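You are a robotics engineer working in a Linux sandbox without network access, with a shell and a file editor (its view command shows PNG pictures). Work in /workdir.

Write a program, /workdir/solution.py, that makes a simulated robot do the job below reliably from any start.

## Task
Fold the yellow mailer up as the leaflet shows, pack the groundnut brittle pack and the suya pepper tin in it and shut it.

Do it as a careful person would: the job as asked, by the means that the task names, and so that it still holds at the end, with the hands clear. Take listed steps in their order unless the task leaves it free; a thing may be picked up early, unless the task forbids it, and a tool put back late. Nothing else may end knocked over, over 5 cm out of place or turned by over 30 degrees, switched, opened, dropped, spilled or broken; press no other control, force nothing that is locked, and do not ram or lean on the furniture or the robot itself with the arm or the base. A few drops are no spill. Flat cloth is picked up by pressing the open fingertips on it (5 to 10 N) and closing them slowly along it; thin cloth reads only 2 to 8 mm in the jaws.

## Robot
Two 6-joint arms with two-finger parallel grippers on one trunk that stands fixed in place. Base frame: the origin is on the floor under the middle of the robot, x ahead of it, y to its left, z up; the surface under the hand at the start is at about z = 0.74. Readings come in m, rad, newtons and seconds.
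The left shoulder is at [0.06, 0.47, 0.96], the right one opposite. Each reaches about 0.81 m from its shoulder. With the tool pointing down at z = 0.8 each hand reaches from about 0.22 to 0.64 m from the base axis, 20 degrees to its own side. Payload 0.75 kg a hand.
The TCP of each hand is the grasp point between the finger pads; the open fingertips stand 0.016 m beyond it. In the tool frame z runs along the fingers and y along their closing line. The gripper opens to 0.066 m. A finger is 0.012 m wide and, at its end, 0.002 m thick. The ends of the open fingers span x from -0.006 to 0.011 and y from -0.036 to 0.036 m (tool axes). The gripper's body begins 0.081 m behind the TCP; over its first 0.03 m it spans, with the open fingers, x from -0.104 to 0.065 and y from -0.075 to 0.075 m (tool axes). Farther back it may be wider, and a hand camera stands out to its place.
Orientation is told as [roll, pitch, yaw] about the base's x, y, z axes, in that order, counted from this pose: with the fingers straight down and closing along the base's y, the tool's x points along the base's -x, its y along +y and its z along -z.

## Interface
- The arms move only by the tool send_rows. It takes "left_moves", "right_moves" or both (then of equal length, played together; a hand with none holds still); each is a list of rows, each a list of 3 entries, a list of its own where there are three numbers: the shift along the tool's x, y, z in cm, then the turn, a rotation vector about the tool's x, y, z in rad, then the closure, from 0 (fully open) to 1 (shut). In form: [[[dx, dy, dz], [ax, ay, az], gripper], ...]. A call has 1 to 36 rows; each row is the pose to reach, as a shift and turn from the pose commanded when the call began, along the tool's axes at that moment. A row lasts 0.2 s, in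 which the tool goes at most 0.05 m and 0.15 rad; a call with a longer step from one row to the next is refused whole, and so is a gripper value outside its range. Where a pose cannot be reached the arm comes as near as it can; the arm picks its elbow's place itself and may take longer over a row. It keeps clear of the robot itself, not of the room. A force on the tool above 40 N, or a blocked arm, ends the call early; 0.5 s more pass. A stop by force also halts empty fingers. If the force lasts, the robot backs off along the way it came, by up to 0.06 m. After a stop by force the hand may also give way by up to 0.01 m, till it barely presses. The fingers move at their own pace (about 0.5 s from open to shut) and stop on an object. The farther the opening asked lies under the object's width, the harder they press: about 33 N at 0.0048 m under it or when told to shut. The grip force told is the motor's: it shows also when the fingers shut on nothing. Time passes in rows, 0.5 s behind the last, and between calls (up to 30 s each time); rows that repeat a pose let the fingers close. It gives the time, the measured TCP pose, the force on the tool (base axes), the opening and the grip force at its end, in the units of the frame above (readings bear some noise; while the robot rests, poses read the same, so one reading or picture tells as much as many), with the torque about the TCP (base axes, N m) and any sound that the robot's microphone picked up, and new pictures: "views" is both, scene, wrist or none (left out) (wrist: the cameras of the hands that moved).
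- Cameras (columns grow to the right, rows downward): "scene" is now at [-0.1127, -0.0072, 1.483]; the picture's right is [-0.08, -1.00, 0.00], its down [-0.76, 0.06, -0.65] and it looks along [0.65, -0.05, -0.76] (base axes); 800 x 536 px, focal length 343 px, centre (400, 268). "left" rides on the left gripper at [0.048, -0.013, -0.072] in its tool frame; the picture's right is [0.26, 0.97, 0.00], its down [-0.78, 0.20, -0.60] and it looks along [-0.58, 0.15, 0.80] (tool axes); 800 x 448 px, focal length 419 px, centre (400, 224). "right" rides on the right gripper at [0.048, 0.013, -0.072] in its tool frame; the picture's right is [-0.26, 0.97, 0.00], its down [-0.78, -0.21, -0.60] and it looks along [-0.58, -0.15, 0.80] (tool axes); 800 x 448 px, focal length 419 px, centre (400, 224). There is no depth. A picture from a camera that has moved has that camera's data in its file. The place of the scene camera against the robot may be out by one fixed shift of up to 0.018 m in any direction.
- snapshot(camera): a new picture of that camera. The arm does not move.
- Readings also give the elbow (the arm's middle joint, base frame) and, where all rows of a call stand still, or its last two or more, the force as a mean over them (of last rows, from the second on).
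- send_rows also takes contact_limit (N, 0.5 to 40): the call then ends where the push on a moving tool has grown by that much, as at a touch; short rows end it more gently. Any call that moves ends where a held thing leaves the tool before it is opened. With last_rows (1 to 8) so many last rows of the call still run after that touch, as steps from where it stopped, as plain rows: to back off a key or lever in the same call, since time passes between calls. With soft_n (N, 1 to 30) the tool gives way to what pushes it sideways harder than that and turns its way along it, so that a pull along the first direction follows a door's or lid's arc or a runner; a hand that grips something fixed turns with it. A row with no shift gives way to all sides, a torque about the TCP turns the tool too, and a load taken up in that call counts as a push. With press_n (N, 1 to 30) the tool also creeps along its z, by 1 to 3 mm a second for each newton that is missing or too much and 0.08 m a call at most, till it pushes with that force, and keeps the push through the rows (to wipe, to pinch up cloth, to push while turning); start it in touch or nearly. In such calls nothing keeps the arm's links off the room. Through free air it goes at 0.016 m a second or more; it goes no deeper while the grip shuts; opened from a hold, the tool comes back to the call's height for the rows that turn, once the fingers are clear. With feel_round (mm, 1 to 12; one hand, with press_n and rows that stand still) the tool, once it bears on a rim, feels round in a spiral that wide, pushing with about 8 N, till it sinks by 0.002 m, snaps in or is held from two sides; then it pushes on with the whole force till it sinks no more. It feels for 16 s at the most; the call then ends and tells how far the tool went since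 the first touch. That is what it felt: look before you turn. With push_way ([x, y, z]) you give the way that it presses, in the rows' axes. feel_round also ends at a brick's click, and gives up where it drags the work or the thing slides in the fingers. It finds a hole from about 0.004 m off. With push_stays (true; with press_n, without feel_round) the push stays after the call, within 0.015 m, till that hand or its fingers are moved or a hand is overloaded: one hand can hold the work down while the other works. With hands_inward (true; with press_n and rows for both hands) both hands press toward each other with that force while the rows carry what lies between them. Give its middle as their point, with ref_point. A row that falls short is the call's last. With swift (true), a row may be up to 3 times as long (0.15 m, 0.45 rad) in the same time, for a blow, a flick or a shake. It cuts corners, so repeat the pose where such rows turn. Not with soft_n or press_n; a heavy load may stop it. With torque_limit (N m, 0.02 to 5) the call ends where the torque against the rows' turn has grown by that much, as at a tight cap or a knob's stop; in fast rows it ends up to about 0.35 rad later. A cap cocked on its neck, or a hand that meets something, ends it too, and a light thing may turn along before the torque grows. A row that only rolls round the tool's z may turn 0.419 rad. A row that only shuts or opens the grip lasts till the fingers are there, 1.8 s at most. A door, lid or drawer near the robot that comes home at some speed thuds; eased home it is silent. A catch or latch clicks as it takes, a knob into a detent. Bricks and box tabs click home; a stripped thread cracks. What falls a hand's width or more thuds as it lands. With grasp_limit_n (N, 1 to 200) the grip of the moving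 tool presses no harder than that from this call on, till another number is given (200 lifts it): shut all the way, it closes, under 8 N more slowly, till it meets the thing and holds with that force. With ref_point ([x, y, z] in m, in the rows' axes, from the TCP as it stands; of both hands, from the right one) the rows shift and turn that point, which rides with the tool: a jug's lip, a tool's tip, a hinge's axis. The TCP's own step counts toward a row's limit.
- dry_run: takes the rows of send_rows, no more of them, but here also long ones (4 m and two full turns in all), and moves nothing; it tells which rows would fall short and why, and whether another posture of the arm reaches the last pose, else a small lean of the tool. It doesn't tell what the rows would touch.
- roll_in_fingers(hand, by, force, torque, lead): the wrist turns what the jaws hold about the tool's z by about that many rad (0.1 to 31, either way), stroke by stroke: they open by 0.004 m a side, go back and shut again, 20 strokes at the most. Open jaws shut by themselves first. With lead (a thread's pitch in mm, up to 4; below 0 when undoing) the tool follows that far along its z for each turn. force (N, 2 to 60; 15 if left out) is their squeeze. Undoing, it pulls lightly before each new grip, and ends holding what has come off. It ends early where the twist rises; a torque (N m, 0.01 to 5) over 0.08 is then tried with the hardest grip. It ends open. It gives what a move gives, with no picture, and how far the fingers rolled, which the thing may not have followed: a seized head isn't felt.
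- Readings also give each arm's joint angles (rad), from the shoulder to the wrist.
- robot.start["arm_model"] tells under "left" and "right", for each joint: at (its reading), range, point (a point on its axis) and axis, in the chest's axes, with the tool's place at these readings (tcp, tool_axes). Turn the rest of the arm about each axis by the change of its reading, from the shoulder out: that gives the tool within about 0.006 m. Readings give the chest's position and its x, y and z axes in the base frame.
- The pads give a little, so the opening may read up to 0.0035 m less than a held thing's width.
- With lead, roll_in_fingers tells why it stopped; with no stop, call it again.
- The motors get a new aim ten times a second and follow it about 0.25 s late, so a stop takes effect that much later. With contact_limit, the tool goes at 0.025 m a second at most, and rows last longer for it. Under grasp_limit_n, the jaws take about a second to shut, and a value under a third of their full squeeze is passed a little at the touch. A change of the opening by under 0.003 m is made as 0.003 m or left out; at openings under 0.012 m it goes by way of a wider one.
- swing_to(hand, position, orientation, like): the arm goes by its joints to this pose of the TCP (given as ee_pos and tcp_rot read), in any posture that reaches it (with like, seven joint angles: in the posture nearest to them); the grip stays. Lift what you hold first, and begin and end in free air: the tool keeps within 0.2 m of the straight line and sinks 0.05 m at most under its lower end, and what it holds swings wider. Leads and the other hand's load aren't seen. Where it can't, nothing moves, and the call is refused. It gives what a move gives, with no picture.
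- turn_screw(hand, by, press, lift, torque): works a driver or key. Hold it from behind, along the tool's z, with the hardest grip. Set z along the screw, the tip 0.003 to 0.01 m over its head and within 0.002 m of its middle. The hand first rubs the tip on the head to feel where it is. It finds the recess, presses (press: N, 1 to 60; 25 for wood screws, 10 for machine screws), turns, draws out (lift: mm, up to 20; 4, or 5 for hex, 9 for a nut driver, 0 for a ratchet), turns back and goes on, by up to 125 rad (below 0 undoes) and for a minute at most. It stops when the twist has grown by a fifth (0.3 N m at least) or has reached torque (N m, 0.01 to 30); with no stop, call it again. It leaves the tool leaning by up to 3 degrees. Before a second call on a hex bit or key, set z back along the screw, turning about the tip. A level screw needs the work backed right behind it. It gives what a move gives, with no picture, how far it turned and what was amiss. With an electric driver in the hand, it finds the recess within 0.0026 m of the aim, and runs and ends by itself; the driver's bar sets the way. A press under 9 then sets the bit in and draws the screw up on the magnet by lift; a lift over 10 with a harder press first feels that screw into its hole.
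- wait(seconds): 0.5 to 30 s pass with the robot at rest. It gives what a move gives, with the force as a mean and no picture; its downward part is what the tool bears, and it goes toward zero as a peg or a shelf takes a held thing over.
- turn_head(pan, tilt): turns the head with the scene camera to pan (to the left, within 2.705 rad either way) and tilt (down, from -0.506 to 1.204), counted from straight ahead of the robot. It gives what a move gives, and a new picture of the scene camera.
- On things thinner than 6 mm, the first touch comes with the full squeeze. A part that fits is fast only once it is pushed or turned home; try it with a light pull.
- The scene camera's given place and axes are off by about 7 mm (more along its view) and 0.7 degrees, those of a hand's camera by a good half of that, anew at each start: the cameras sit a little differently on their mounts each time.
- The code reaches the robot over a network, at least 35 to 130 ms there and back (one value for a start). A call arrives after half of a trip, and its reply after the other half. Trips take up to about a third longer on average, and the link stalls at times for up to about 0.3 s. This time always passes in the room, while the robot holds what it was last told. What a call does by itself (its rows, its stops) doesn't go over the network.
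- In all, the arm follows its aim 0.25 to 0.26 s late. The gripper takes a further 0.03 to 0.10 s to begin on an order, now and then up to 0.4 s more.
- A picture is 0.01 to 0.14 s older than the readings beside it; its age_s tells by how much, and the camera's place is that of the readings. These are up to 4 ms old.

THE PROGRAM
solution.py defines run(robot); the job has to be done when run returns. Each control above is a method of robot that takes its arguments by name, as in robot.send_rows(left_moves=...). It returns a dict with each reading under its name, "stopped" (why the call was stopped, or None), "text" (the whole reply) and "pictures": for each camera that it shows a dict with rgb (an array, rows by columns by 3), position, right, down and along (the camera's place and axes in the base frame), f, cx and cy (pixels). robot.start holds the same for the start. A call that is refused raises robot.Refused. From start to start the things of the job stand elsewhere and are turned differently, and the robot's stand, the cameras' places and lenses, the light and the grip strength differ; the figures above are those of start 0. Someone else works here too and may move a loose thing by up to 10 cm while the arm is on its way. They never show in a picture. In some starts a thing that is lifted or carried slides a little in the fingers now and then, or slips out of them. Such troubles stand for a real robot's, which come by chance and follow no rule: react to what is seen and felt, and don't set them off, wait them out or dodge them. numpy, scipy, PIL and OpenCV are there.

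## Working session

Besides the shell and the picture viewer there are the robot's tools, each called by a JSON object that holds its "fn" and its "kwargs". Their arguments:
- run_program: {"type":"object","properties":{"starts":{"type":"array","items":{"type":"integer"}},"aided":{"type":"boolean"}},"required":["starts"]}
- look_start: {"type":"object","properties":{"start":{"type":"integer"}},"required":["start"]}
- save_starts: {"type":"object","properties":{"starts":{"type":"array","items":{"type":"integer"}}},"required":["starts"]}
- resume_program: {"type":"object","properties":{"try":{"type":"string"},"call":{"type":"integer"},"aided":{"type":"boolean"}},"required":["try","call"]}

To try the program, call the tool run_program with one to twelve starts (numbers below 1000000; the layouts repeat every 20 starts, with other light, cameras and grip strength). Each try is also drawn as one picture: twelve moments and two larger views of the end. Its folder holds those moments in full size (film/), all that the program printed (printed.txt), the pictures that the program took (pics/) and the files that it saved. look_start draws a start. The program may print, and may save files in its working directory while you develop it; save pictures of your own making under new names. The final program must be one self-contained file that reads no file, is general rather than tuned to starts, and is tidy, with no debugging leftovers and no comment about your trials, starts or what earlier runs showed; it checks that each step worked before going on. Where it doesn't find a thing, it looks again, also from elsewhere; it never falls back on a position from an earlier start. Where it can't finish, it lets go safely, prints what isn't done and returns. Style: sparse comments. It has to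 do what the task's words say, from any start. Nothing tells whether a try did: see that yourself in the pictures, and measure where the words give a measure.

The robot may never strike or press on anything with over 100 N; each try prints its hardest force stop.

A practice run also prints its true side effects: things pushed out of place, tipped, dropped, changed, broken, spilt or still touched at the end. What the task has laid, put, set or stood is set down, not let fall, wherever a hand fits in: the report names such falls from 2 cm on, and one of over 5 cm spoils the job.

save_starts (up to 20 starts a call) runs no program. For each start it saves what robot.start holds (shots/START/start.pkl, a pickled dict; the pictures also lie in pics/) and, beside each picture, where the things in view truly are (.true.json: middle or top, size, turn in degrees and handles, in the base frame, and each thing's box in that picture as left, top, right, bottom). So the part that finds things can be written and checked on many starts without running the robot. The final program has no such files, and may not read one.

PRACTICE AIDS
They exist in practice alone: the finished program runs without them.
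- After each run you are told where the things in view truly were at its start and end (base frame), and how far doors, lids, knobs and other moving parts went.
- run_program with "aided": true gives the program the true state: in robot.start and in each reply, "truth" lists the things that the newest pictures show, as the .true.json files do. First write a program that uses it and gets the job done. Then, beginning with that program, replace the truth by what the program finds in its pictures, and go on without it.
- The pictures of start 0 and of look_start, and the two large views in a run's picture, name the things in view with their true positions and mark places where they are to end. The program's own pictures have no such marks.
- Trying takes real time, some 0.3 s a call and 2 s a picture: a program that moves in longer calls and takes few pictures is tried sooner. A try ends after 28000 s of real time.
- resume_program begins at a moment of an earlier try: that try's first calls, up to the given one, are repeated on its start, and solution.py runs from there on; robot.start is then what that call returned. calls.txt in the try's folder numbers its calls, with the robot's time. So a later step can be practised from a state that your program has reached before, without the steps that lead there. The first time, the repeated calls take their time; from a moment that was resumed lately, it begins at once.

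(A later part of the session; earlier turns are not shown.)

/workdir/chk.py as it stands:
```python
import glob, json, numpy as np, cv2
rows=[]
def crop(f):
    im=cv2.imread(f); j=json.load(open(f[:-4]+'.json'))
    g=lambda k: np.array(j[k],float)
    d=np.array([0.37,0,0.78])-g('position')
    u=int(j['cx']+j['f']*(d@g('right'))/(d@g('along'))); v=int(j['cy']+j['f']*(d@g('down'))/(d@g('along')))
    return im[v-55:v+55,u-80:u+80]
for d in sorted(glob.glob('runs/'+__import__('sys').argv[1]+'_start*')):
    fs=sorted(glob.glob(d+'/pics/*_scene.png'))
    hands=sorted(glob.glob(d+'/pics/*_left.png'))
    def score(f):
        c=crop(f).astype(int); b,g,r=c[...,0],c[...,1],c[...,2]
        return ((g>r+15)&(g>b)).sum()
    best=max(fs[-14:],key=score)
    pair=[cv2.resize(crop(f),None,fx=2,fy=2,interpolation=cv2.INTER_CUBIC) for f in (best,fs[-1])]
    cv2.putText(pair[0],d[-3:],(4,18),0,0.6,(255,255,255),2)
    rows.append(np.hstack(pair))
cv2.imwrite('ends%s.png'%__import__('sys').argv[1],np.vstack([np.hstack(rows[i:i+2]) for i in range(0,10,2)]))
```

View /workdir/ends109.png

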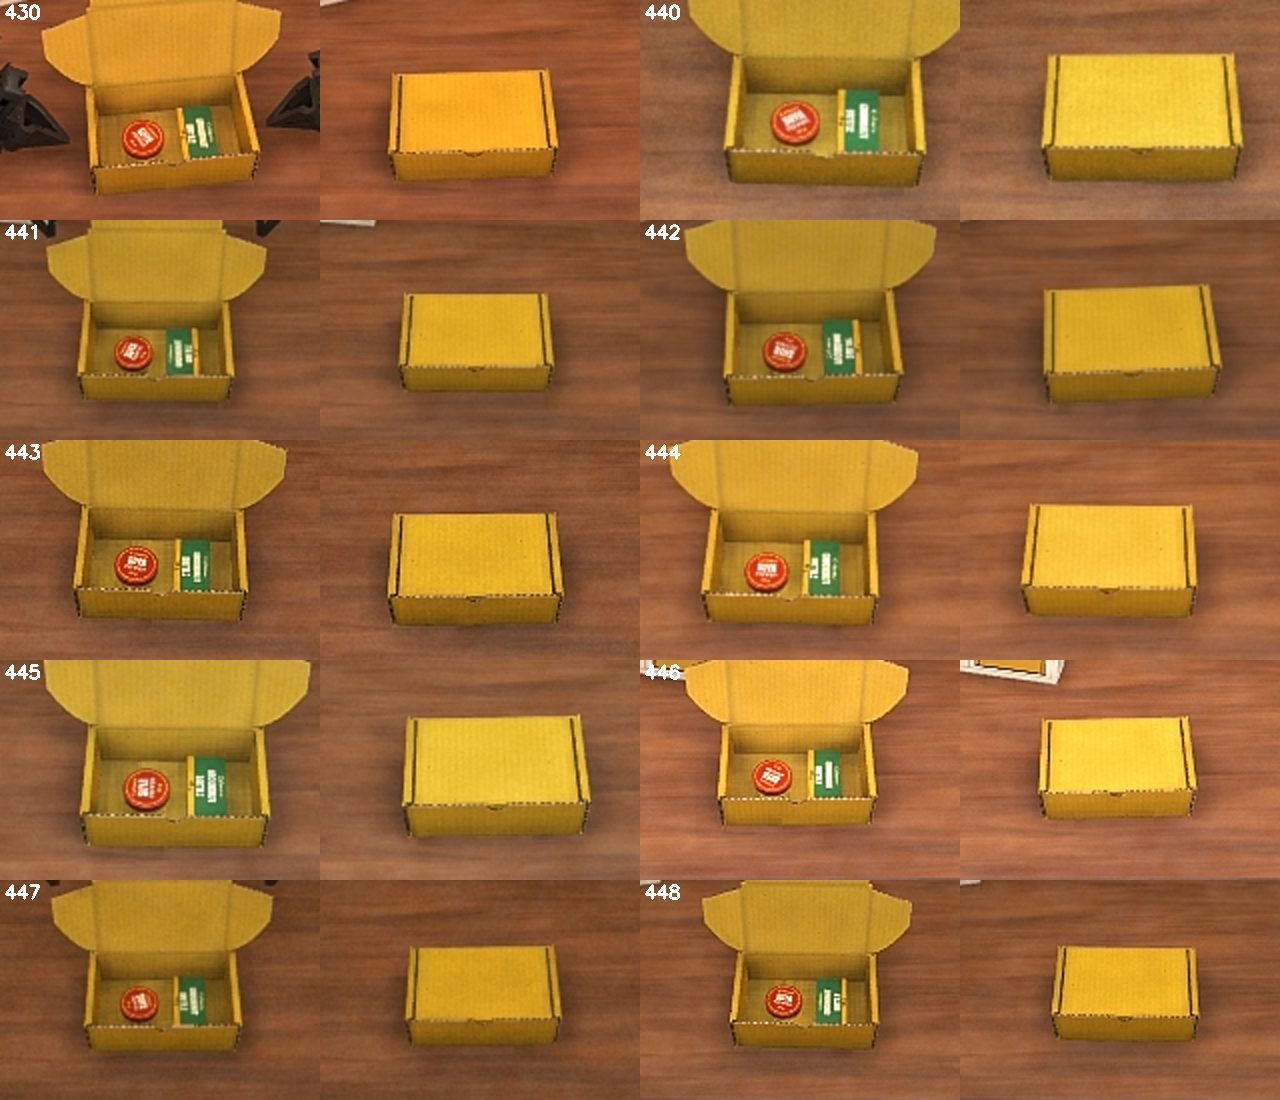

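{"fn": "run_program", "kwargs": {"starts": [450,451,452,453,454,455,456,457,458,459]}}

```text
start 450: the program ran to its end; ended at 727 s after 263 calls; force stops 0; side effects: none; picture: runs/110_start450/film.png
truly, at the start (base frame, m): yellow mailer middle [0.324, -0.113, 0.741], turned -106.0 degrees; groundnut brittle pack middle [0.439, -0.325, 0.749], turned 133.0 degrees; yellow mailer inside top [0.328, -0.114, 0.743], turned -106.0 degrees; suya pepper tin middle [0.427, 0.196, 0.749], turned -99.0 degrees; yellow mailer left wall top middle [0.371, 0.047, 0.741], turned to 0.0 degrees (shut 90.0, open 0.0); yellow mailer left outer wall middle [0.361, 0.013, 0.741], turned to -0.0 degrees (shut 90.0, open 0.0); yellow mailer left inner wall middle [0.381, 0.081, 0.741], turned to 0.0 degrees (shut 90.0, open 0.0); yellow mailer left front ear middle [0.271, 0.028, 0.741], turned to -0.0 degrees (shut 90.0, open 0.0); yellow mailer left back ear middle [0.445, -0.022, 0.741], turned to 0.0 degrees (shut 90.0, open 0.0); yellow mailer right back ear middle [0.377, -0.255, 0.741], turned to 0.0 degrees (shut 90.0, open 0.0); yellow mailer front wall middle [0.236, -0.088, 0.741], turned to 0.0 degrees (shut 90.0, open 0.0); yellow mailer right lid wing middle [0.467, -0.271, 0.741], turned to 0.0 degrees (shut 90.0, open 0.0); yellow mailer right inner wall middle [0.267, -0.307, 0.741], turned to 0.0 degrees (shut 90.0, open 0.0); yellow mailer right wall top middle [0.277, -0.273, 0.741], turned to 0.0 degrees (shut 90.0, open 0.0); yellow mailer right outer wall middle [0.287, -0.239, 0.741], turned to -0.0 degrees (shut 90.0, open 0.0); yellow mailer back wall middle [0.412, -0.139, 0.741], turned to -0.0 degrees (shut 90.0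, open 0.0)
truly, at the end (base frame, m): yellow mailer left wall top middle [0.371, 0.078, 0.807], turned to 81.9 degrees (shut 90.0, open 0.0); yellow mailer right wall top middle [0.375, -0.112, 0.807], turned to 80.4 degrees (shut 90.0, open 0.0); yellow mailer left outer wall middle [0.371, 0.081, 0.774], turned to 89.6 degrees (shut 90.0, open 0.0); yellow mailer right outer wall middle [0.375, -0.116, 0.774], turned to 89.7 degrees (shut 90.0, open 0.0); yellow mailer left lid wing middle [0.372, 0.07, 0.78], turned to 89.1 degrees (shut 90.0, open 0.0); yellow mailer right lid wing middle [0.376, -0.105, 0.78], turned to 89.1 degrees (shut 90.0, open 0.0); yellow mailer left inner wall middle [0.371, 0.074, 0.775], turned to 97.4 degrees (shut 90.0, open 0.0); yellow mailer right inner wall middle [0.375, -0.109, 0.776], turned to 98.9 degrees (shut 90.0, open 0.0); yellow mailer lid middle [0.374, -0.017, 0.804], turned to 91.2 degrees (shut 90.0, open 0.0); yellow mailer front wall middle [0.314, -0.018, 0.774], turned to 89.3 degrees (shut 90.0, open 0.0); yellow mailer tuck flap middle [0.317, -0.018, 0.773], turned to 88.4 degrees (shut 90.0, open 0.0); yellow mailer back wall middle [0.432, -0.016, 0.774], turned to 91.1 degrees (shut 90.0, open 0.0); leaflet middle [0.73, 0.142, 0.873], turned -71.0 degrees
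truly, parts that move: yellow mailer left wall top turns from 90 (shut) to 0 (open) degrees: 0 at the start, -0.1 to 98.3 on the way, 81.9 at the end; yellow mailer left outer wall turns from 90 (shut) to 0 (open) degrees: -0 at the start, -0 to 90.4 on the way, 89.6 at the end; yellow mailer left inner wall turns from 90 (shut) to 0 (open) degrees: 0 at the start, 0 to 106.1 on the way, 97.4 at the end; yellow mailer left front ear turns from 90 (shut) to 0 (open) degrees: -0 at the start, -31.9 to 170.4 on the way, 89.5 at the end; yellow mailer left back ear turns from 90 (shut) to 0 (open) degrees: 0 at the start, 0 to 171.3 on the way, 89.5 at the end; yellow mailer right back ear turns from 90 (shut) to 0 (open) degrees: 0 at the start, 0 to 167.3 on the way, 89.5 at the end; yellow mailer front wall turns from 90 (shut) to 0 (open) degrees: 0 at the start, 0 to 149.3 on the way, 89.3 at the end; yellow mailer right lid wing turns from 90 (shut) to 0 (open) degrees: 0 at the start, 0 to 91.6 on the way, 89.1 at the end
The mailer is folded, packed and shut.

start 451: the program ran to its end; ended at 692 s after 249 calls; force stops 0; side effects: none; picture: runs/110_start451/film.png
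truly, at the start (base frame, m): yellow mailer middle [0.318, 0.075, 0.741], turned -68.0 degrees; groundnut brittle pack middle [0.466, -0.151, 0.749], turned -117.0 degrees; yellow mailer inside top [0.322, 0.077, 0.743], turned -68.0 degrees; suya pepper tin middle [0.55, 0.363, 0.749], turned 61.0 degrees; yellow mailer right wall top middle [0.382, -0.079, 0.741], turned to 0.0 degrees (shut 90.0, open 0.0); yellow mailer right outer wall middle [0.368, -0.046, 0.741], turned to -0.0 degrees (shut 90.0, open 0.0); yellow mailer right inner wall middle [0.395, -0.112, 0.741], turned to 0.0 degrees (shut 90.0, open 0.0); yellow mailer right front ear middle [0.281, -0.071, 0.741], turned to -0.0 degrees (shut 90.0, open 0.0); yellow mailer right back ear middle [0.448, -0.003, 0.741], turned to 0.0 degrees (shut 90.0, open 0.0); yellow mailer front wall middle [0.234, 0.041, 0.741], turned to 0.0 degrees (shut 90.0, open 0.0); yellow mailer back wall middle [0.403, 0.11, 0.741], turned to -0.0 degrees (shut 90.0, open 0.0); yellow mailer right lid wing middle [0.529, 0.042, 0.741], turned to 0.0 degrees (shut 90.0, open 0.0); yellow mailer lid middle [0.486, 0.144, 0.741], turned to -0.0 degrees (shut 90.0, open 0.0); yellow mailer left outer wall middle [0.269, 0.196, 0.741], turned to -0.0 degrees (shut 90.0, open 0.0); yellow mailer left back ear middle [0.356, 0.222, 0.741], turned to 0.0 degrees (shut 90.0, open 0.0); yellow mailer left wall top middle [0.255, 0.23, 0.741], turned to 0.0 degrees (shut 90.0, open 0.0)
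truly, at the end (base frame, m): yellow mailer middle [0.373, 0.006, 0.741], turned -89.0 degrees; yellow mailer left wall top middle [0.372, 0.101, 0.807], turned to 82.3 degrees (shut 90.0, open 0.0); yellow mailer right wall top middle [0.374, -0.089, 0.807], turned to 80.6 degrees (shut 90.0, open 0.0); yellow mailer left outer wall middle [0.372, 0.104, 0.774], turned to 89.6 degrees (shut 90.0, open 0.0); yellow mailer right outer wall middle [0.374, -0.093, 0.774], turned to 89.6 degrees (shut 90.0, open 0.0); yellow mailer left lid wing middle [0.373, 0.093, 0.78], turned to 89.1 degrees (shut 90.0, open 0.0); yellow mailer left inner wall middle [0.372, 0.097, 0.775], turned to 97.0 degrees (shut 90.0, open 0.0); yellow mailer right lid wing middle [0.375, -0.081, 0.78], turned to 89.1 degrees (shut 90.0, open 0.0); yellow mailer right inner wall middle [0.374, -0.085, 0.776], turned to 98.7 degrees (shut 90.0, open 0.0); yellow mailer lid middle [0.374, 0.006, 0.804], turned to 91.5 degrees (shut 90.0, open 0.0); yellow mailer front wall middle [0.314, 0.005, 0.774], turned to 89.4 degrees (shut 90.0, open 0.0); yellow mailer tuck flap middle [0.317, 0.005, 0.773], turned to 88.1 degrees (shut 90.0, open 0.0); yellow mailer back wall middle [0.432, 0.006, 0.774], turned to 90.8 degrees (shut 90.0, open 0.0)
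truly, parts that move: yellow mailer right wall top turns from 90 (shut) to 0 (open) degrees: 0 at the start, 0 to 98.4 on the way, 80.6 at the end; yellow mailer right outer wall turns from 90 (shut) to 0 (open) degrees: -0 at the start, -0 to 90.4 on the way, 89.6 at the end; yellow mailer right inner wall turns from 90 (shut) to 0 (open) degrees: 0 at the start, 0 to 105.5 on the way, 98.7 at the end; yellow mailer right front ear turns from 90 (shut) to 0 (open) degrees: -0 at the start, -34.9 to 169.3 on the way, 89.5 at the end; yellow mailer right back ear turns from 90 (shut) to 0 (open) degrees: 0 at the start, 0 to 171.1 on the way, 89.5 at the end; yellow mailer front wall turns from 90 (shut) to 0 (open) degrees: 0 at the start, 0 to 150 on the way, 89.4 at the end; yellow mailer back wall turns from 90 (shut) to 0 (open) degrees: -0 at the start, -0 to 92.3 on the way, 90.8 at the end; yellow mailer right lid wing turns from 90 (shut) to 0 (open) degrees: 0 at the start, 0 to 90.5 on the way, 89.1 at the end
The mailer is folded, packed and shut.

start 452: the program ran to its end; ended at 770 s after 280 calls; force stops 0; side effects: none; picture: runs/110_start452/film.png
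truly, at the start (base frame, m): yellow mailer middle [0.306, 0.016, 0.741], turned -81.0 degrees; groundnut brittle pack middle [0.485, -0.273, 0.749], turned -5.0 degrees; yellow mailer inside top [0.309, 0.016, 0.743], turned -81.0 degrees; suya pepper tin middle [0.513, 0.244, 0.749], turned 33.0 degrees; yellow mailer left back ear middle [0.375, 0.15, 0.741], turned to 0.0 degrees (shut 90.0, open 0.0); yellow mailer left wall top middle [0.278, 0.18, 0.741], turned to 0.0 degrees (shut 90.0, open 0.0); yellow mailer left outer wall middle [0.284, 0.145, 0.741], turned to -0.0 degrees (shut 90.0, open 0.0); yellow mailer left inner wall middle [0.273, 0.215, 0.741], turned to 0.0 degrees (shut 90.0, open 0.0); yellow mailer right outer wall middle [0.327, -0.113, 0.741], turned to -0.0 degrees (shut 90.0, open 0.0); yellow mailer right wall top middle [0.333, -0.149, 0.741], turned to 0.0 degrees (shut 90.0, open 0.0); yellow mailer left lid wing middle [0.467, 0.155, 0.741], turned to 0.0 degrees (shut 90.0, open 0.0); yellow mailer right inner wall middle [0.339, -0.184, 0.741], turned to 0.0 degrees (shut 90.0, open 0.0); yellow mailer right back ear middle [0.414, -0.089, 0.741], turned to 0.0 degrees (shut 90.0, open 0.0); yellow mailer right front ear middle [0.236, -0.119, 0.741], turned to -0.0 degrees (shut 90.0, open 0.0); yellow mailer back wall middle [0.396, 0.031, 0.741], turned to -0.0 degrees (shut 90.0, open 0.0); yellow mailer left front ear middle [0.197, 0.121, 0.741], turned to -0.0 degrees (shut 90.0, open 0.0)
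truly, at the end (base frame, m): yellow mailer left wall top middle [0.364, 0.093, 0.807], turned to 83.5 degrees (shut 90.0, open 0.0); yellow mailer right wall top middle [0.368, -0.098, 0.807], turned to 80.4 degrees (shut 90.0, open 0.0); yellow mailer left outer wall middle [0.364, 0.096, 0.774], turned to 89.6 degrees (shut 90.0, open 0.0); yellow mailer right outer wall middle [0.368, -0.101, 0.774], turned to 89.6 degrees (shut 90.0, open 0.0); yellow mailer left lid wing middle [0.365, 0.085, 0.78], turned to 89.1 degrees (shut 90.0, open 0.0); yellow mailer right lid wing middle [0.369, -0.09, 0.78], turned to 89.1 degrees (shut 90.0, open 0.0); yellow mailer left inner wall middle [0.364, 0.089, 0.775], turned to 95.8 degrees (shut 90.0, open 0.0); yellow mailer right inner wall middle [0.368, -0.094, 0.776], turned to 98.9 degrees (shut 90.0, open 0.0); yellow mailer lid middle [0.367, -0.002, 0.804], turned to 91.5 degrees (shut 90.0, open 0.0); yellow mailer front wall middle [0.307, -0.004, 0.774], turned to 89.4 degrees (shut 90.0, open 0.0); yellow mailer tuck flap middle [0.31, -0.003, 0.773], turned to 88.1 degrees (shut 90.0, open 0.0); yellow mailer back wall middle [0.424, -0.001, 0.774], turned to 90.8 degrees (shut 90.0, open 0.0)
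truly, parts that move: yellow mailer left back ear turns from 90 (shut) to 0 (open) degrees: 0 at the start, 0 to 166.9 on the way, 89.5 at the end; yellow mailer left wall top turns from 90 (shut) to 0 (open) degrees: 0 at the start, -0.1 to 96 on the way, 83.5 at the end; yellow mailer left outer wall turns from 90 (shut) to 0 (open) degrees: -0 at the start, -0 to 90.5 on the way, 89.6 at the end; yellow mailer left inner wall turns from 90 (shut) to 0 (open) degrees: 0 at the start, 0 to 110.4 on the way, 95.8 at the end; yellow mailer right outer wall turns from 90 (shut) to 0 (open) degrees: -0 at the start, -0.1 to 90.8 on the way, 89.6 at the end; yellow mailer right wall top turns from 90 (shut) to 0 (open) degrees: 0 at the start, -0.1 to 99.6 on the way, 80.4 at the end; yellow mailer left lid wing turns from 90 (shut) to 0 (open) degrees: 0 at the start, 0 to 91.3 on the way, 89.1 at the end; yellow mailer right inner wall turns from 90 (shut) to 0 (open) degrees: 0 at the start, 0 to 110.3 on the way, 98.9 at the end
The mailer is folded, packed and shut.

start 453: the program ran to its end; ended at 714 s after 256 calls; force stops 0; side effects: none; picture: runs/110_start453/film.png
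truly, at the start (base frame, m): yellow mailer middle [0.322, -0.103, 0.741], turned -76.0 degrees; groundnut brittle pack middle [0.568, -0.33, 0.749], turned -158.0 degrees; yellow mailer inside top [0.326, -0.102, 0.743], turned -76.0 degrees; suya pepper tin middle [0.473, 0.302, 0.749], turned 154.0 degrees; yellow mailer left back ear middle [0.381, 0.036, 0.741], turned to 0.0 degrees (shut 90.0, open 0.0); yellow mailer left wall top middle [0.282, 0.059, 0.741], turned to 0.0 degrees (shut 90.0, open 0.0); yellow mailer left inner wall middle [0.274, 0.093, 0.741], turned to 0.0 degrees (shut 90.0, open 0.0); yellow mailer left outer wall middle [0.291, 0.024, 0.741], turned to -0.0 degrees (shut 90.0, open 0.0); yellow mailer right inner wall middle [0.37, -0.299, 0.741], turned to 0.0 degrees (shut 90.0, open 0.0); yellow mailer right wall top middle [0.362, -0.265, 0.741], turned to 0.0 degrees (shut 90.0, open 0.0); yellow mailer right outer wall middle [0.353, -0.23, 0.741], turned to -0.0 degrees (shut 90.0, open 0.0); yellow mailer right back ear middle [0.439, -0.199, 0.741], turned to 0.0 degrees (shut 90.0, open 0.0); yellow mailer left lid wing middle [0.472, 0.048, 0.741], turned to 0.0 degrees (shut 90.0, open 0.0); yellow mailer left front ear middle [0.206, -0.007, 0.741], turned to -0.0 degrees (shut 90.0, open 0.0); yellow mailer back wall middle [0.411, -0.081, 0.741], turned to -0.0 degrees (shut 90.0, open 0.0); yellow mailer right front ear middle [0.264, -0.242, 0.741], turned to -0.0 degrees (shut 90.0, open 0.0)
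truly, at the end (base frame, m): yellow mailer left wall top middle [0.38, 0.096, 0.807], turned to 83.1 degrees (shut 90.0, open 0.0); yellow mailer right wall top middle [0.382, -0.094, 0.807], turned to 80.9 degrees (shut 90.0, open 0.0); yellow mailer left outer wall middle [0.38, 0.1, 0.774], turned to 89.6 degrees (shut 90.0, open 0.0); yellow mailer left lid wing middle [0.381, 0.089, 0.78], turned to 89.1 degrees (shut 90.0, open 0.0); yellow mailer left inner wall middle [0.38, 0.093, 0.775], turned to 96.2 degrees (shut 90.0, open 0.0); yellow mailer right outer wall middle [0.382, -0.097, 0.774], turned to 89.6 degrees (shut 90.0, open 0.0); yellow mailer right lid wing middle [0.383, -0.086, 0.78], turned to 89.1 degrees (shut 90.0, open 0.0); yellow mailer right inner wall middle [0.382, -0.09, 0.776], turned to 98.4 degrees (shut 90.0, open 0.0); yellow mailer lid middle [0.382, 0.001, 0.804], turned to 91.3 degrees (shut 90.0, open 0.0); yellow mailer front wall middle [0.322, 0.001, 0.774], turned to 89.4 degrees (shut 90.0, open 0.0); yellow mailer tuck flap middle [0.325, 0.001, 0.773], turned to 88.3 degrees (shut 90.0, open 0.0); yellow mailer back wall middle [0.44, 0.002, 0.774], turned to 91.0 degrees (shut 90.0, open 0.0); leaflet middle [0.749, 0.297, 0.873], turned -80.0 degrees
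truly, parts that move: yellow mailer left back ear turns from 90 (shut) to 0 (open) degrees: 0 at the start, 0 to 166.2 on the way, 89.5 at the end; yellow mailer left wall top turns from 90 (shut) to 0 (open) degrees: 0 at the start, 0 to 98.2 on the way, 83.1 at the end; yellow mailer left inner wall turns from 90 (shut) to 0 (open) degrees: 0 at the start, 0 to 110 on the way, 96.2 at the end; yellow mailer left outer wall turns from 90 (shut) to 0 (open) degrees: -0 at the start, -0 to 90.4 on the way, 89.6 at the end; yellow mailer right inner wall turns from 90 (shut) to 0 (open) degrees: 0 at the start, 0 to 108.8 on the way, 98.4 at the end; yellow mailer right wall top turns from 90 (shut) to 0 (open) degrees: 0 at the start, 0 to 98.4 on the way, 80.9 at the end; yellow mailer right outer wall turns from 90 (shut) to 0 (open) degrees: -0 at the start, -0 to 90.4 on the way, 89.6 at the end; yellow mailer right back ear turns from 90 (shut) to 0 (open) degrees: 0 at the start, 0 to 172 on the way, 89.5 at the end
The mailer is folded, packed and shut.

start 454: the program ran to its end; ended at 710 s after 258 calls; force stops 0; side effects: none; picture: runs/110_start454/film.png
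truly, at the start (base frame, m): yellow mailer middle [0.362, -0.155, 0.741], turned -100.0 degrees; groundnut brittle pack middle [0.516, -0.397, 0.749], turned 80.0 degrees; yellow mailer inside top [0.366, -0.156, 0.743], turned -100.0 degrees; suya pepper tin middle [0.353, 0.177, 0.749], turned 125.0 degrees; yellow mailer left front ear middle [0.294, -0.02, 0.741], turned to -0.0 degrees (shut 90.0, open 0.0); yellow mailer left outer wall middle [0.385, -0.026, 0.741], turned to -0.0 degrees (shut 90.0, open 0.0); yellow mailer left wall top middle [0.391, 0.009, 0.741], turned to 0.0 degrees (shut 90.0, open 0.0); yellow mailer left inner wall middle [0.397, 0.044, 0.741], turned to 0.0 degrees (shut 90.0, open 0.0); yellow mailer front wall middle [0.272, -0.14, 0.741], turned to 0.0 degrees (shut 90.0, open 0.0); yellow mailer right inner wall middle [0.327, -0.354, 0.741], turned to 0.0 degrees (shut 90.0, open 0.0); yellow mailer right wall top middle [0.334, -0.32, 0.741], turned to 0.0 degrees (shut 90.0, open 0.0); yellow mailer right outer wall middle [0.34, -0.284, 0.741], turned to -0.0 degrees (shut 90.0, open 0.0); yellow mailer left back ear middle [0.472, -0.051, 0.741], turned to 0.0 degrees (shut 90.0, open 0.0); yellow mailer right back ear middle [0.43, -0.29, 0.741], turned to 0.0 degrees (shut 90.0, open 0.0); yellow mailer right front ear middle [0.253, -0.259, 0.741], turned to -0.0 degrees (shut 90.0, open 0.0); yellow mailer back wall middle [0.453, -0.171, 0.741], turned to -0.0 degrees (shut 90.0, open 0.0)
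truly, at the end (base frame, m): yellow mailer left wall top middle [0.37, 0.09, 0.807], turned to 82.0 degrees (shut 90.0, open 0.0); yellow mailer right wall top middle [0.373, -0.1, 0.807], turned to 80.6 degrees (shut 90.0, open 0.0); yellow mailer left outer wall middle [0.37, 0.094, 0.774], turned to 89.6 degrees (shut 90.0, open 0.0); yellow mailer right outer wall middle [0.373, -0.103, 0.774], turned to 89.6 degrees (shut 90.0, open 0.0); yellow mailer left lid wing middle [0.372, 0.082, 0.78], turned to 89.1 degrees (shut 90.0, open 0.0); yellow mailer right lid wing middle [0.374, -0.092, 0.78], turned to 89.1 degrees (shut 90.0, open 0.0); yellow mailer left inner wall middle [0.37, 0.086, 0.775], turned to 97.3 degrees (shut 90.0, open 0.0); yellow mailer right inner wall middle [0.373, -0.096, 0.776], turned to 98.7 degrees (shut 90.0, open 0.0); yellow mailer lid middle [0.372, -0.005, 0.804], turned to 91.5 degrees (shut 90.0, open 0.0); yellow mailer front wall middle [0.312, -0.006, 0.774], turned to 89.4 degrees (shut 90.0, open 0.0); yellow mailer tuck flap middle [0.316, -0.006, 0.773], turned to 88.1 degrees (shut 90.0, open 0.0); yellow mailer back wall middle [0.43, -0.004, 0.774], turned to 90.8 degrees (shut 90.0, open 0.0); leaflet middle [0.673, 0.307, 0.873], turned -94.0 degrees
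truly, parts that move: yellow mailer left front ear turns from 90 (shut) to 0 (open) degrees: -0 at the start, -41.6 to 169.6 on the way, 89.5 at the end; yellow mailer left outer wall turns from 90 (shut) to 0 (open) degrees: -0 at the start, -0 to 90.4 on the way, 89.6 at the end; yellow mailer left wall top turns from 90 (shut) to 0 (open) degrees: 0 at the start, -0.1 to 98.2 on the way, 82 at the end; yellow mailer left inner wall turns from 90 (shut) to 0 (open) degrees: 0 at the start, 0 to 106.3 on the way, 97.3 at the end; yellow mailer front wall turns from 90 (shut) to 0 (open) degrees: 0 at the start, 0 to 151.6 on the way, 89.4 at the end; yellow mailer right inner wall turns from 90 (shut) to 0 (open) degrees: 0 at the start, 0 to 107.4 on the way, 98.7 at the end; yellow mailer right wall top turns from 90 (shut) to 0 (open) degrees: 0 at the start, -0.1 to 98.4 on the way, 80.6 at the end; yellow mailer right outer wall turns from 90 (shut) to 0 (open) degrees: -0 at the start, -0.1 to 90.4 on the way, 89.6 at the end
The mailer is folded, packed and shut.

start 455: the program ran to its end; ended at 716 s after 247 calls; force stops 0; side effects: none; picture: runs/110_start455/film.png
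truly, at the start (base frame, m): yellow mailer middle [0.342, -0.041, 0.741], turned -114.0 degrees; groundnut brittle pack middle [0.462, -0.335, 0.749], turned -27.0 degrees; yellow mailer inside top [0.346, -0.043, 0.743], turned -114.0 degrees; suya pepper tin middle [0.566, 0.099, 0.749], turned -145.0 degrees; yellow mailer left front ear middle [0.31, 0.107, 0.741], turned to -0.0 degrees (shut 90.0, open 0.0); yellow mailer left outer wall middle [0.396, 0.078, 0.741], turned to -0.0 degrees (shut 90.0, open 0.0); yellow mailer left wall top middle [0.411, 0.111, 0.741], turned to 0.0 degrees (shut 90.0, open 0.0); yellow mailer left inner wall middle [0.426, 0.143, 0.741], turned to 0.0 degrees (shut 90.0, open 0.0); yellow mailer front wall middle [0.259, -0.003, 0.741], turned to 0.0 degrees (shut 90.0, open 0.0); yellow mailer left back ear middle [0.475, 0.032, 0.741], turned to 0.0 degrees (shut 90.0, open 0.0); yellow mailer right back ear middle [0.375, -0.189, 0.741], turned to 0.0 degrees (shut 90.0, open 0.0); yellow mailer right lid wing middle [0.463, -0.217, 0.741], turned to 0.0 degrees (shut 90.0, open 0.0); yellow mailer right inner wall middle [0.259, -0.225, 0.741], turned to 0.0 degrees (shut 90.0, open 0.0); yellow mailer right wall top middle [0.274, -0.193, 0.741], turned to 0.0 degrees (shut 90.0, open 0.0); yellow mailer back wall middle [0.426, -0.079, 0.741], turned to -0.0 degrees (shut 90.0, open 0.0); yellow mailer right outer wall middle [0.289, -0.16, 0.741], turned to -0.0 degrees (shut 90.0, open 0.0)
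truly, at the end (base frame, m): yellow mailer right wall top middle [0.379, -0.096, 0.807], turned to 82.0 degrees (shut 90.0, open 0.0); yellow mailer left wall top middle [0.375, 0.095, 0.807], turned to 80.7 degrees (shut 90.0, open 0.0); yellow mailer right outer wall middle [0.379, -0.099, 0.774], turned to 89.6 degrees (shut 90.0, open 0.0); yellow mailer right lid wing middle [0.38, -0.088, 0.78], turned to 89.1 degrees (shut 90.0, open 0.0); yellow mailer left outer wall middle [0.375, 0.098, 0.774], turned to 89.6 degrees (shut 90.0, open 0.0); yellow mailer right inner wall middle [0.379, -0.092, 0.775], turned to 97.3 degrees (shut 90.0, open 0.0); yellow mailer left lid wing middle [0.376, 0.087, 0.78], turned to 89.1 degrees (shut 90.0, open 0.0); yellow mailer left inner wall middle [0.375, 0.091, 0.776], turned to 98.6 degrees (shut 90.0, open 0.0); yellow mailer lid middle [0.378, -0.001, 0.804], turned to 91.5 degrees (shut 90.0, open 0.0); yellow mailer front wall middle [0.318, -0.002, 0.774], turned to 89.4 degrees (shut 90.0, open 0.0); yellow mailer tuck flap middle [0.321, -0.002, 0.773], turned to 88.1 degrees (shut 90.0, open 0.0); yellow mailer back wall middle [0.436, 0.001, 0.774], turned to 90.8 degrees (shut 90.0, open 0.0)
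truly, parts that move: yellow mailer left front ear turns from 90 (shut) to 0 (open) degrees: -0 at the start, -46.1 to 169.7 on the way, 89.5 at the end; yellow mailer left outer wall turns from 90 (shut) to 0 (open) degrees: -0 at the start, -0 to 90.5 on the way, 89.6 at the end; yellow mailer left wall top turns from 90 (shut) to 0 (open) degrees: 0 at the start, -0.1 to 98.2 on the way, 80.7 at the end; yellow mailer left inner wall turns from 90 (shut) to 0 (open) degrees: 0 at the start, 0 to 108.9 on the way, 98.6 at the end; yellow mailer front wall turns from 90 (shut) to 0 (open) degrees: 0 at the start, 0 to 152.8 on the way, 89.4 at the end; yellow mailer left back ear turns from 90 (shut) to 0 (open) degrees: 0 at the start, 0 to 172 on the way, 89.5 at the end; yellow mailer right back ear turns from 90 (shut) to 0 (open) degrees: 0 at the start, 0 to 168.9 on the way, 89.5 at the end; yellow mailer right lid wing turns from 90 (shut) to 0 (open) degrees: 0 at the start, -1 to 90.9 on the way, 89.1 at the end
The mailer is folded, packed and shut.

start 456: the program ran to its end; ended at 751 s after 273 calls; force stops 0; side effects: none; picture: runs/110_start456/film.png
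truly, at the start (base frame, m): yellow mailer middle [0.309, 0.01, 0.741], turned -66.0 degrees; groundnut brittle pack middle [0.477, -0.31, 0.749], turned 0.0 degrees; yellow mailer inside top [0.312, 0.012, 0.743], turned -66.0 degrees; suya pepper tin middle [0.512, 0.336, 0.749], turned 81.0 degrees; yellow mailer left back ear middle [0.341, 0.157, 0.741], turned to 0.0 degrees (shut 90.0, open 0.0); yellow mailer left outer wall middle [0.255, 0.129, 0.741], turned to -0.0 degrees (shut 90.0, open 0.0); yellow mailer left wall top middle [0.24, 0.162, 0.741], turned to 0.0 degrees (shut 90.0, open 0.0); yellow mailer back wall middle [0.392, 0.047, 0.741], turned to -0.0 degrees (shut 90.0, open 0.0); yellow mailer left lid wing middle [0.429, 0.186, 0.741], turned to 0.0 degrees (shut 90.0, open 0.0); yellow mailer left inner wall middle [0.226, 0.194, 0.741], turned to 0.0 degrees (shut 90.0, open 0.0); yellow mailer lid middle [0.474, 0.084, 0.741], turned to -0.0 degrees (shut 90.0, open 0.0); yellow mailer front wall middle [0.225, -0.028, 0.741], turned to 0.0 degrees (shut 90.0, open 0.0); yellow mailer right outer wall middle [0.362, -0.11, 0.741], turned to -0.0 degrees (shut 90.0, open 0.0); yellow mailer right wall top middle [0.377, -0.142, 0.741], turned to 0.0 degrees (shut 90.0, open 0.0); yellow mailer right front ear middle [0.276, -0.138, 0.741], turned to -0.0 degrees (shut 90.0, open 0.0); yellow mailer right inner wall middle [0.391, -0.174, 0.741], turned to 0.0 degrees (shut 90.0, open 0.0)
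truly, at the end (base frame, m): yellow mailer left wall top middle [0.374, 0.094, 0.807], turned to 80.9 degrees (shut 90.0, open 0.0); yellow mailer right wall top middle [0.369, -0.097, 0.807], turned to 80.4 degrees (shut 90.0, open 0.0); yellow mailer left outer wall middle [0.375, 0.097, 0.774], turned to 89.6 degrees (shut 90.0, open 0.0); yellow mailer left lid wing middle [0.375, 0.086, 0.78], turned to 89.1 degrees (shut 90.0, open 0.0); yellow mailer left inner wall middle [0.374, 0.09, 0.776], turned to 98.4 degrees (shut 90.0, open 0.0); yellow mailer right outer wall middle [0.369, -0.1, 0.774], turned to 89.7 degrees (shut 90.0, open 0.0); yellow mailer right lid wing middle [0.37, -0.089, 0.78], turned to 89.1 degrees (shut 90.0, open 0.0); yellow mailer right inner wall middle [0.369, -0.093, 0.776], turned to 98.9 degrees (shut 90.0, open 0.0); yellow mailer lid middle [0.372, -0.001, 0.804], turned to 91.1 degrees (shut 90.0, open 0.0); yellow mailer front wall middle [0.312, 0.0, 0.774], turned to 89.2 degrees (shut 90.0, open 0.0); yellow mailer tuck flap middle [0.315, 0.0, 0.773], turned to 88.5 degrees (shut 90.0, open 0.0); yellow mailer back wall middle [0.43, -0.003, 0.774], turned to 91.2 degrees (shut 90.0, open 0.0); leaflet middle [0.736, 0.336, 0.873], turned -92.0 degrees
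truly, parts that move: yellow mailer left back ear turns from 90 (shut) to 0 (open) degrees: 0 at the start, 0 to 167.3 on the way, 89.5 at the end; yellow mailer left outer wall turns from 90 (shut) to 0 (open) degrees: -0 at the start, -0 to 90.4 on the way, 89.6 at the end; yellow mailer left wall top turns from 90 (shut) to 0 (open) degrees: 0 at the start, -0.1 to 98.2 on the way, 80.9 at the end; yellow mailer back wall turns from 90 (shut) to 0 (open) degrees: -0 at the start, -0 to 92.3 on the way, 91.2 at the end; yellow mailer left lid wing turns from 90 (shut) to 0 (open) degrees: 0 at the start, -3.6 to 91.1 on the way, 89.1 at the end; yellow mailer left inner wall turns from 90 (shut) to 0 (open) degrees: 0 at the start, 0 to 109.4 on the way, 98.4 at the end; yellow mailer lid turns from 90 (shut) to 0 (open) degrees: -0 at the start, -34.1 to 91.2 on the way, 91.1 at the end; yellow mailer front wall turns from 90 (shut) to 0 (open) degrees: 0 at the start, 0 to 145.9 on the way, 89.2 at the end
The mailer is folded, packed and shut.

start 457: the program ran to its end; ended at 736 s after 261 calls; force stops 0; side effects: none; picture: runs/110_start457/film.png
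truly, at the start (base frame, m): yellow mailer middle [0.357, -0.089, 0.741], turned -101.0 degrees; groundnut brittle pack middle [0.55, -0.298, 0.749], turned -146.0 degrees; yellow mailer inside top [0.361, -0.09, 0.743], turned -101.0 degrees; suya pepper tin middle [0.383, 0.213, 0.749], turned -62.0 degrees; yellow mailer right back ear middle [0.422, -0.226, 0.741], turned to 0.0 degrees (shut 90.0, open 0.0); yellow mailer left wall top middle [0.39, 0.075, 0.741], turned to 0.0 degrees (shut 90.0, open 0.0); yellow mailer left outer wall middle [0.383, 0.039, 0.741], turned to -0.0 degrees (shut 90.0, open 0.0); yellow mailer left front ear middle [0.292, 0.047, 0.741], turned to -0.0 degrees (shut 90.0, open 0.0); yellow mailer left inner wall middle [0.397, 0.109, 0.741], turned to 0.0 degrees (shut 90.0, open 0.0); yellow mailer right outer wall middle [0.332, -0.218, 0.741], turned to -0.0 degrees (shut 90.0, open 0.0); yellow mailer right wall top middle [0.325, -0.253, 0.741], turned to 0.0 degrees (shut 90.0, open 0.0); yellow mailer right inner wall middle [0.318, -0.287, 0.741], turned to 0.0 degrees (shut 90.0, open 0.0); yellow mailer right lid wing middle [0.514, -0.233, 0.741], turned to 0.0 degrees (shut 90.0, open 0.0); yellow mailer left back ear middle [0.469, 0.012, 0.741], turned to 0.0 degrees (shut 90.0, open 0.0); yellow mailer back wall middle [0.447, -0.107, 0.741], turned to -0.0 degrees (shut 90.0, open 0.0); yellow mailer front wall middle [0.268, -0.071, 0.741], turned to 0.0 degrees (shut 90.0, open 0.0)
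truly, at the end (base frame, m): yellow mailer left wall top middle [0.368, 0.092, 0.807], turned to 80.7 degrees (shut 90.0, open 0.0); yellow mailer right wall top middle [0.374, -0.098, 0.807], turned to 83.4 degrees (shut 90.0, open 0.0); yellow mailer left outer wall middle [0.368, 0.096, 0.774], turned to 89.6 degrees (shut 90.0, open 0.0); yellow mailer right outer wall middle [0.374, -0.101, 0.774], turned to 89.6 degrees (shut 90.0, open 0.0); yellow mailer left lid wing middle [0.369, 0.084, 0.78], turned to 89.1 degrees (shut 90.0, open 0.0); yellow mailer left inner wall middle [0.368, 0.088, 0.776], turned to 98.6 degrees (shut 90.0, open 0.0); yellow mailer right lid wing middle [0.374, -0.09, 0.78], turned to 89.1 degrees (shut 90.0, open 0.0); yellow mailer right inner wall middle [0.373, -0.094, 0.775], turned to 95.9 degrees (shut 90.0, open 0.0); yellow mailer lid middle [0.371, -0.003, 0.804], turned to 91.5 degrees (shut 90.0, open 0.0); yellow mailer front wall middle [0.311, -0.005, 0.774], turned to 89.4 degrees (shut 90.0, open 0.0); yellow mailer tuck flap middle [0.314, -0.005, 0.773], turned to 88.1 degrees (shut 90.0, open 0.0); yellow mailer back wall middle [0.429, -0.001, 0.774], turned to 90.8 degrees (shut 90.0, open 0.0)
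truly, parts that move: yellow mailer right back ear turns from 90 (shut) to 0 (open) degrees: 0 at the start, 0 to 169.2 on the way, 89.5 at the end; yellow mailer left wall top turns from 90 (shut) to 0 (open) degrees: 0 at the start, -0.1 to 98.6 on the way, 80.7 at the end; yellow mailer left outer wall turns from 90 (shut) to 0 (open) degrees: -0 at the start, -0.2 to 90.4 on the way, 89.6 at the end; yellow mailer left front ear turns from 90 (shut) to 0 (open) degrees: -0 at the start, -49.6 to 170.5 on the way, 89.5 at the end; yellow mailer left inner wall turns from 90 (shut) to 0 (open) degrees: 0 at the start, 0 to 108.8 on the way, 98.6 at the end; yellow mailer right outer wall turns from 90 (shut) to 0 (open) degrees: -0 at the start, -0 to 90.4 on the way, 89.6 at the end; yellow mailer right wall top turns from 90 (shut) to 0 (open) degrees: 0 at the start, -0.1 to 98.3 on the way, 83.4 at the end; yellow mailer right inner wall turns from 90 (shut) to 0 (open) degrees: 0 at the start, 0 to 106.2 on the way, 95.9 at the end
The mailer is folded, packed and shut.

start 458: the program ran to its end; ended at 714 s after 265 calls; force stops 0; side effects: none; picture: runs/110_start458/film.png
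truly, at the start (base frame, m): yellow mailer middle [0.35, -0.036, 0.741], turned -120.0 degrees; groundnut brittle pack middle [0.513, -0.316, 0.749], turned -85.0 degrees; yellow mailer inside top [0.353, -0.038, 0.743], turned -120.0 degrees; suya pepper tin middle [0.486, 0.234, 0.749], turned -63.0 degrees; yellow mailer right back ear middle [0.368, -0.186, 0.741], turned to 0.0 degrees (shut 90.0, open 0.0); yellow mailer right lid wing middle [0.453, -0.223, 0.741], turned to 0.0 degrees (shut 90.0, open 0.0); yellow mailer right outer wall middle [0.285, -0.15, 0.741], turned to -0.0 degrees (shut 90.0, open 0.0); yellow mailer right wall top middle [0.267, -0.181, 0.741], turned to 0.0 degrees (shut 90.0, open 0.0); yellow mailer right inner wall middle [0.25, -0.212, 0.741], turned to 0.0 degrees (shut 90.0, open 0.0); yellow mailer back wall middle [0.43, -0.081, 0.741], turned to -0.0 degrees (shut 90.0, open 0.0); yellow mailer left front ear middle [0.331, 0.114, 0.741], turned to -0.0 degrees (shut 90.0, open 0.0); yellow mailer lid middle [0.508, -0.126, 0.741], turned to -0.0 degrees (shut 90.0, open 0.0); yellow mailer left outer wall middle [0.414, 0.078, 0.741], turned to -0.0 degrees (shut 90.0, open 0.0); yellow mailer left wall top middle [0.432, 0.109, 0.741], turned to 0.0 degrees (shut 90.0, open 0.0); yellow mailer right front ear middle [0.212, -0.097, 0.741], turned to -0.0 degrees (shut 90.0, open 0.0); yellow mailer left inner wall middle [0.449, 0.14, 0.741], turned to 0.0 degrees (shut 90.0, open 0.0)
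truly, at the end (base frame, m): yellow mailer right wall top middle [0.377, -0.093, 0.807], turned to 82.8 degrees (shut 90.0, open 0.0); yellow mailer left wall top middle [0.377, 0.097, 0.807], turned to 80.3 degrees (shut 90.0, open 0.0); yellow mailer right outer wall middle [0.377, -0.096, 0.774], turned to 89.6 degrees (shut 90.0, open 0.0); yellow mailer left outer wall middle [0.377, 0.101, 0.774], turned to 89.7 degrees (shut 90.0, open 0.0); yellow mailer right lid wing middle [0.378, -0.085, 0.78], turned to 89.1 degrees (shut 90.0, open 0.0); yellow mailer left lid wing middle [0.378, 0.09, 0.78], turned to 89.1 degrees (shut 90.0, open 0.0); yellow mailer right inner wall middle [0.377, -0.089, 0.775], turned to 96.5 degrees (shut 90.0, open 0.0); yellow mailer left inner wall middle [0.377, 0.094, 0.776], turned to 99.0 degrees (shut 90.0, open 0.0); yellow mailer lid middle [0.378, 0.002, 0.804], turned to 91.5 degrees (shut 90.0, open 0.0); yellow mailer front wall middle [0.318, 0.002, 0.774], turned to 89.4 degrees (shut 90.0, open 0.0); yellow mailer tuck flap middle [0.321, 0.002, 0.773], turned to 88.1 degrees (shut 90.0, open 0.0); yellow mailer back wall middle [0.436, 0.002, 0.774], turned to 90.8 degrees (shut 90.0, open 0.0)
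truly, parts that move: yellow mailer right back ear turns from 90 (shut) to 0 (open) degrees: 0 at the start, 0 to 165.2 on the way, 89.5 at the end; yellow mailer right lid wing turns from 90 (shut) to 0 (open) degrees: 0 at the start, -3.6 to 91.2 on the way, 89.1 at the end; yellow mailer right outer wall turns from 90 (shut) to 0 (open) degrees: -0 at the start, -0 to 90.4 on the way, 89.6 at the end; yellow mailer right wall top turns from 90 (shut) to 0 (open) degrees: 0 at the start, -0.1 to 98.4 on the way, 82.8 at the end; yellow mailer right inner wall turns from 90 (shut) to 0 (open) degrees: 0 at the start, 0 to 109.8 on the way, 96.5 at the end; yellow mailer back wall turns from 90 (shut) to 0 (open) degrees: -0 at the start, -0 to 92.3 on the way, 90.8 at the end; yellow mailer left front ear turns from 90 (shut) to 0 (open) degrees: -0 at the start, -27.8 to 170.9 on the way, 89.5 at the end; yellow mailer lid turns from 90 (shut) to 0 (open) degrees: -0 at the start, -33.9 to 91.5 on the way, 91.5 at the end
The mailer is folded, packed and shut.

start 459: the program ran to its end; ended at 750 s after 262 calls; force stops 0; side effects: none; picture: runs/110_start459/film.png
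truly, at the start (base frame, m): yellow mailer middle [0.349, -0.115, 0.741], turned -93.0 degrees; groundnut brittle pack middle [0.602, -0.315, 0.749], turned 176.0 degrees; yellow mailer inside top [0.353, -0.115, 0.743], turned -93.0 degrees; suya pepper tin middle [0.492, 0.174, 0.749], turned -12.0 degrees; yellow mailer left wall top middle [0.357, 0.052, 0.741], turned to 0.0 degrees (shut 90.0, open 0.0); yellow mailer left outer wall middle [0.355, 0.016, 0.741], turned to -0.0 degrees (shut 90.0, open 0.0); yellow mailer left inner wall middle [0.358, 0.087, 0.741], turned to 0.0 degrees (shut 90.0, open 0.0); yellow mailer left front ear middle [0.265, 0.01, 0.741], turned to -0.0 degrees (shut 90.0, open 0.0); yellow mailer left back ear middle [0.445, 0.002, 0.741], turned to 0.0 degrees (shut 90.0, open 0.0); yellow mailer right inner wall middle [0.34, -0.317, 0.741], turned to 0.0 degrees (shut 90.0, open 0.0); yellow mailer right wall top middle [0.342, -0.282, 0.741], turned to 0.0 degrees (shut 90.0, open 0.0); yellow mailer right back ear middle [0.434, -0.24, 0.741], turned to 0.0 degrees (shut 90.0, open 0.0); yellow mailer front wall middle [0.258, -0.111, 0.741], turned to 0.0 degrees (shut 90.0, open 0.0); yellow mailer right lid wing middle [0.526, -0.234, 0.741], turned to 0.0 degrees (shut 90.0, open 0.0); yellow mailer right outer wall middle [0.343, -0.246, 0.741], turned to -0.0 degrees (shut 90.0, open 0.0); yellow mailer back wall middle [0.441, -0.119, 0.741], turned to -0.0 degrees (shut 90.0, open 0.0)
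truly, at the end (base frame, m): yellow mailer left wall top middle [0.365, 0.096, 0.807], turned to 82.6 degrees (shut 90.0, open 0.0); yellow mailer right wall top middle [0.371, -0.094, 0.807], turned to 81.2 degrees (shut 90.0, open 0.0); yellow mailer left outer wall middle [0.365, 0.099, 0.774], turned to 89.6 degrees (shut 90.0, open 0.0); yellow mailer left lid wing middle [0.366, 0.088, 0.78], turned to 89.1 degrees (shut 90.0, open 0.0); yellow mailer right outer wall middle [0.371, -0.098, 0.774], turned to 89.6 degrees (shut 90.0, open 0.0); yellow mailer left inner wall middle [0.365, 0.092, 0.775], turned to 96.7 degrees (shut 90.0, open 0.0); yellow mailer right lid wing middle [0.371, -0.087, 0.78], turned to 89.1 degrees (shut 90.0, open 0.0); yellow mailer right inner wall middle [0.37, -0.091, 0.776], turned to 98.1 degrees (shut 90.0, open 0.0); yellow mailer lid middle [0.368, 0.001, 0.804], turned to 91.5 degrees (shut 90.0, open 0.0); yellow mailer front wall middle [0.308, -0.001, 0.774], turned to 89.4 degrees (shut 90.0, open 0.0); yellow mailer tuck flap middle [0.312, -0.001, 0.773], turned to 88.1 degrees (shut 90.0, open 0.0); yellow mailer back wall middle [0.426, 0.002, 0.774], turned to 90.8 degrees (shut 90.0, open 0.0)
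truly, parts that move: yellow mailer left wall top turns from 90 (shut) to 0 (open) degrees: 0 at the start, -0.1 to 98.2 on the way, 82.6 at the end; yellow mailer left outer wall turns from 90 (shut) to 0 (open) degrees: -0 at the start, -0 to 90.4 on the way, 89.6 at the end; yellow mailer left inner wall turns from 90 (shut) to 0 (open) degrees: 0 at the start, 0 to 108.5 on the way, 96.7 at the end; yellow mailer left front ear turns from 90 (shut) to 0 (open) degrees: -0 at the start, -45.9 to 170.4 on the way, 89.5 at the end; yellow mailer left back ear turns from 90 (shut) to 0 (open) degrees: 0 at the start, 0 to 168.8 on the way, 89.5 at the end; yellow mailer right inner wall turns from 90 (shut) to 0 (open) degrees: 0 at the start, 0 to 108 on the way, 98.1 at the end; yellow mailer right wall top turns from 90 (shut) to 0 (open) degrees: 0 at the start, -0.1 to 98.3 on the way, 81.2 at the end; yellow mailer right back ear turns from 90 (shut) to 0 (open) degrees: 0 at the start, 0 to 169.6 on the way, 89.5 at the end
The mailer is folded, packed and shut.
```

```bash
cd /workdir && sed -e "s#sorted(glob.glob('runs/'+__import__('sys').argv\[1\]+'_start\*'))#['runs/109_start449']+sorted(glob.glob('runs/110_start*'))#" -e "s#^cv2.imwrite.*#rows.append(rows[0]*0); cv2.imwrite('ends110.png',np.vstack([np.hstack(rows[i:i+2]) for i in range(0,12,2)]))#" chk.py > chk2.py && python3 chk2.py; cmp solution.py final_d.py && cmp solution.py runs/110_start459/solution.py && echo "solution.py is the tested build"; grep -n "open(\|truth\|LOG\|pickle" solution.py; grep -n "^import\|^from" solution.py; grep -n "#" solution.py | cut -c1-140
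```

```text
solution.py is the tested build
2:import re
3:from contextlib import suppress
4:from copy import copy
5:from functools import partial
6:from itertools import product
8:import cv2
9:import numpy as np
10:from scipy.ndimage import map_coordinates
11:from scipy.optimize import least_squares
12:from scipy.spatial.transform import Rotation
73:# ---------------------------------------------------------------- arms
316:# ---------------------------------------------------------------- pictures
427:# ---------------------------------------------------------------- the flat blank
429:# The right half, seen from above: x to the right from the middle of the base, y toward the lid.
444:# Each panel: its parent, a point of its crease, the way it lies from there when flat, and its corners.
598:# ---------------------------------------------------------------- the mailer as it is being folded
776:# ---------------------------------------------------------------- the goods and the leaflet
856:# ---------------------------------------------------------------- finding things and keeping track of them
997:# ---------------------------------------------------------------- folding the tray
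1494:# ---------------------------------------------------------------- packing and shutting
```

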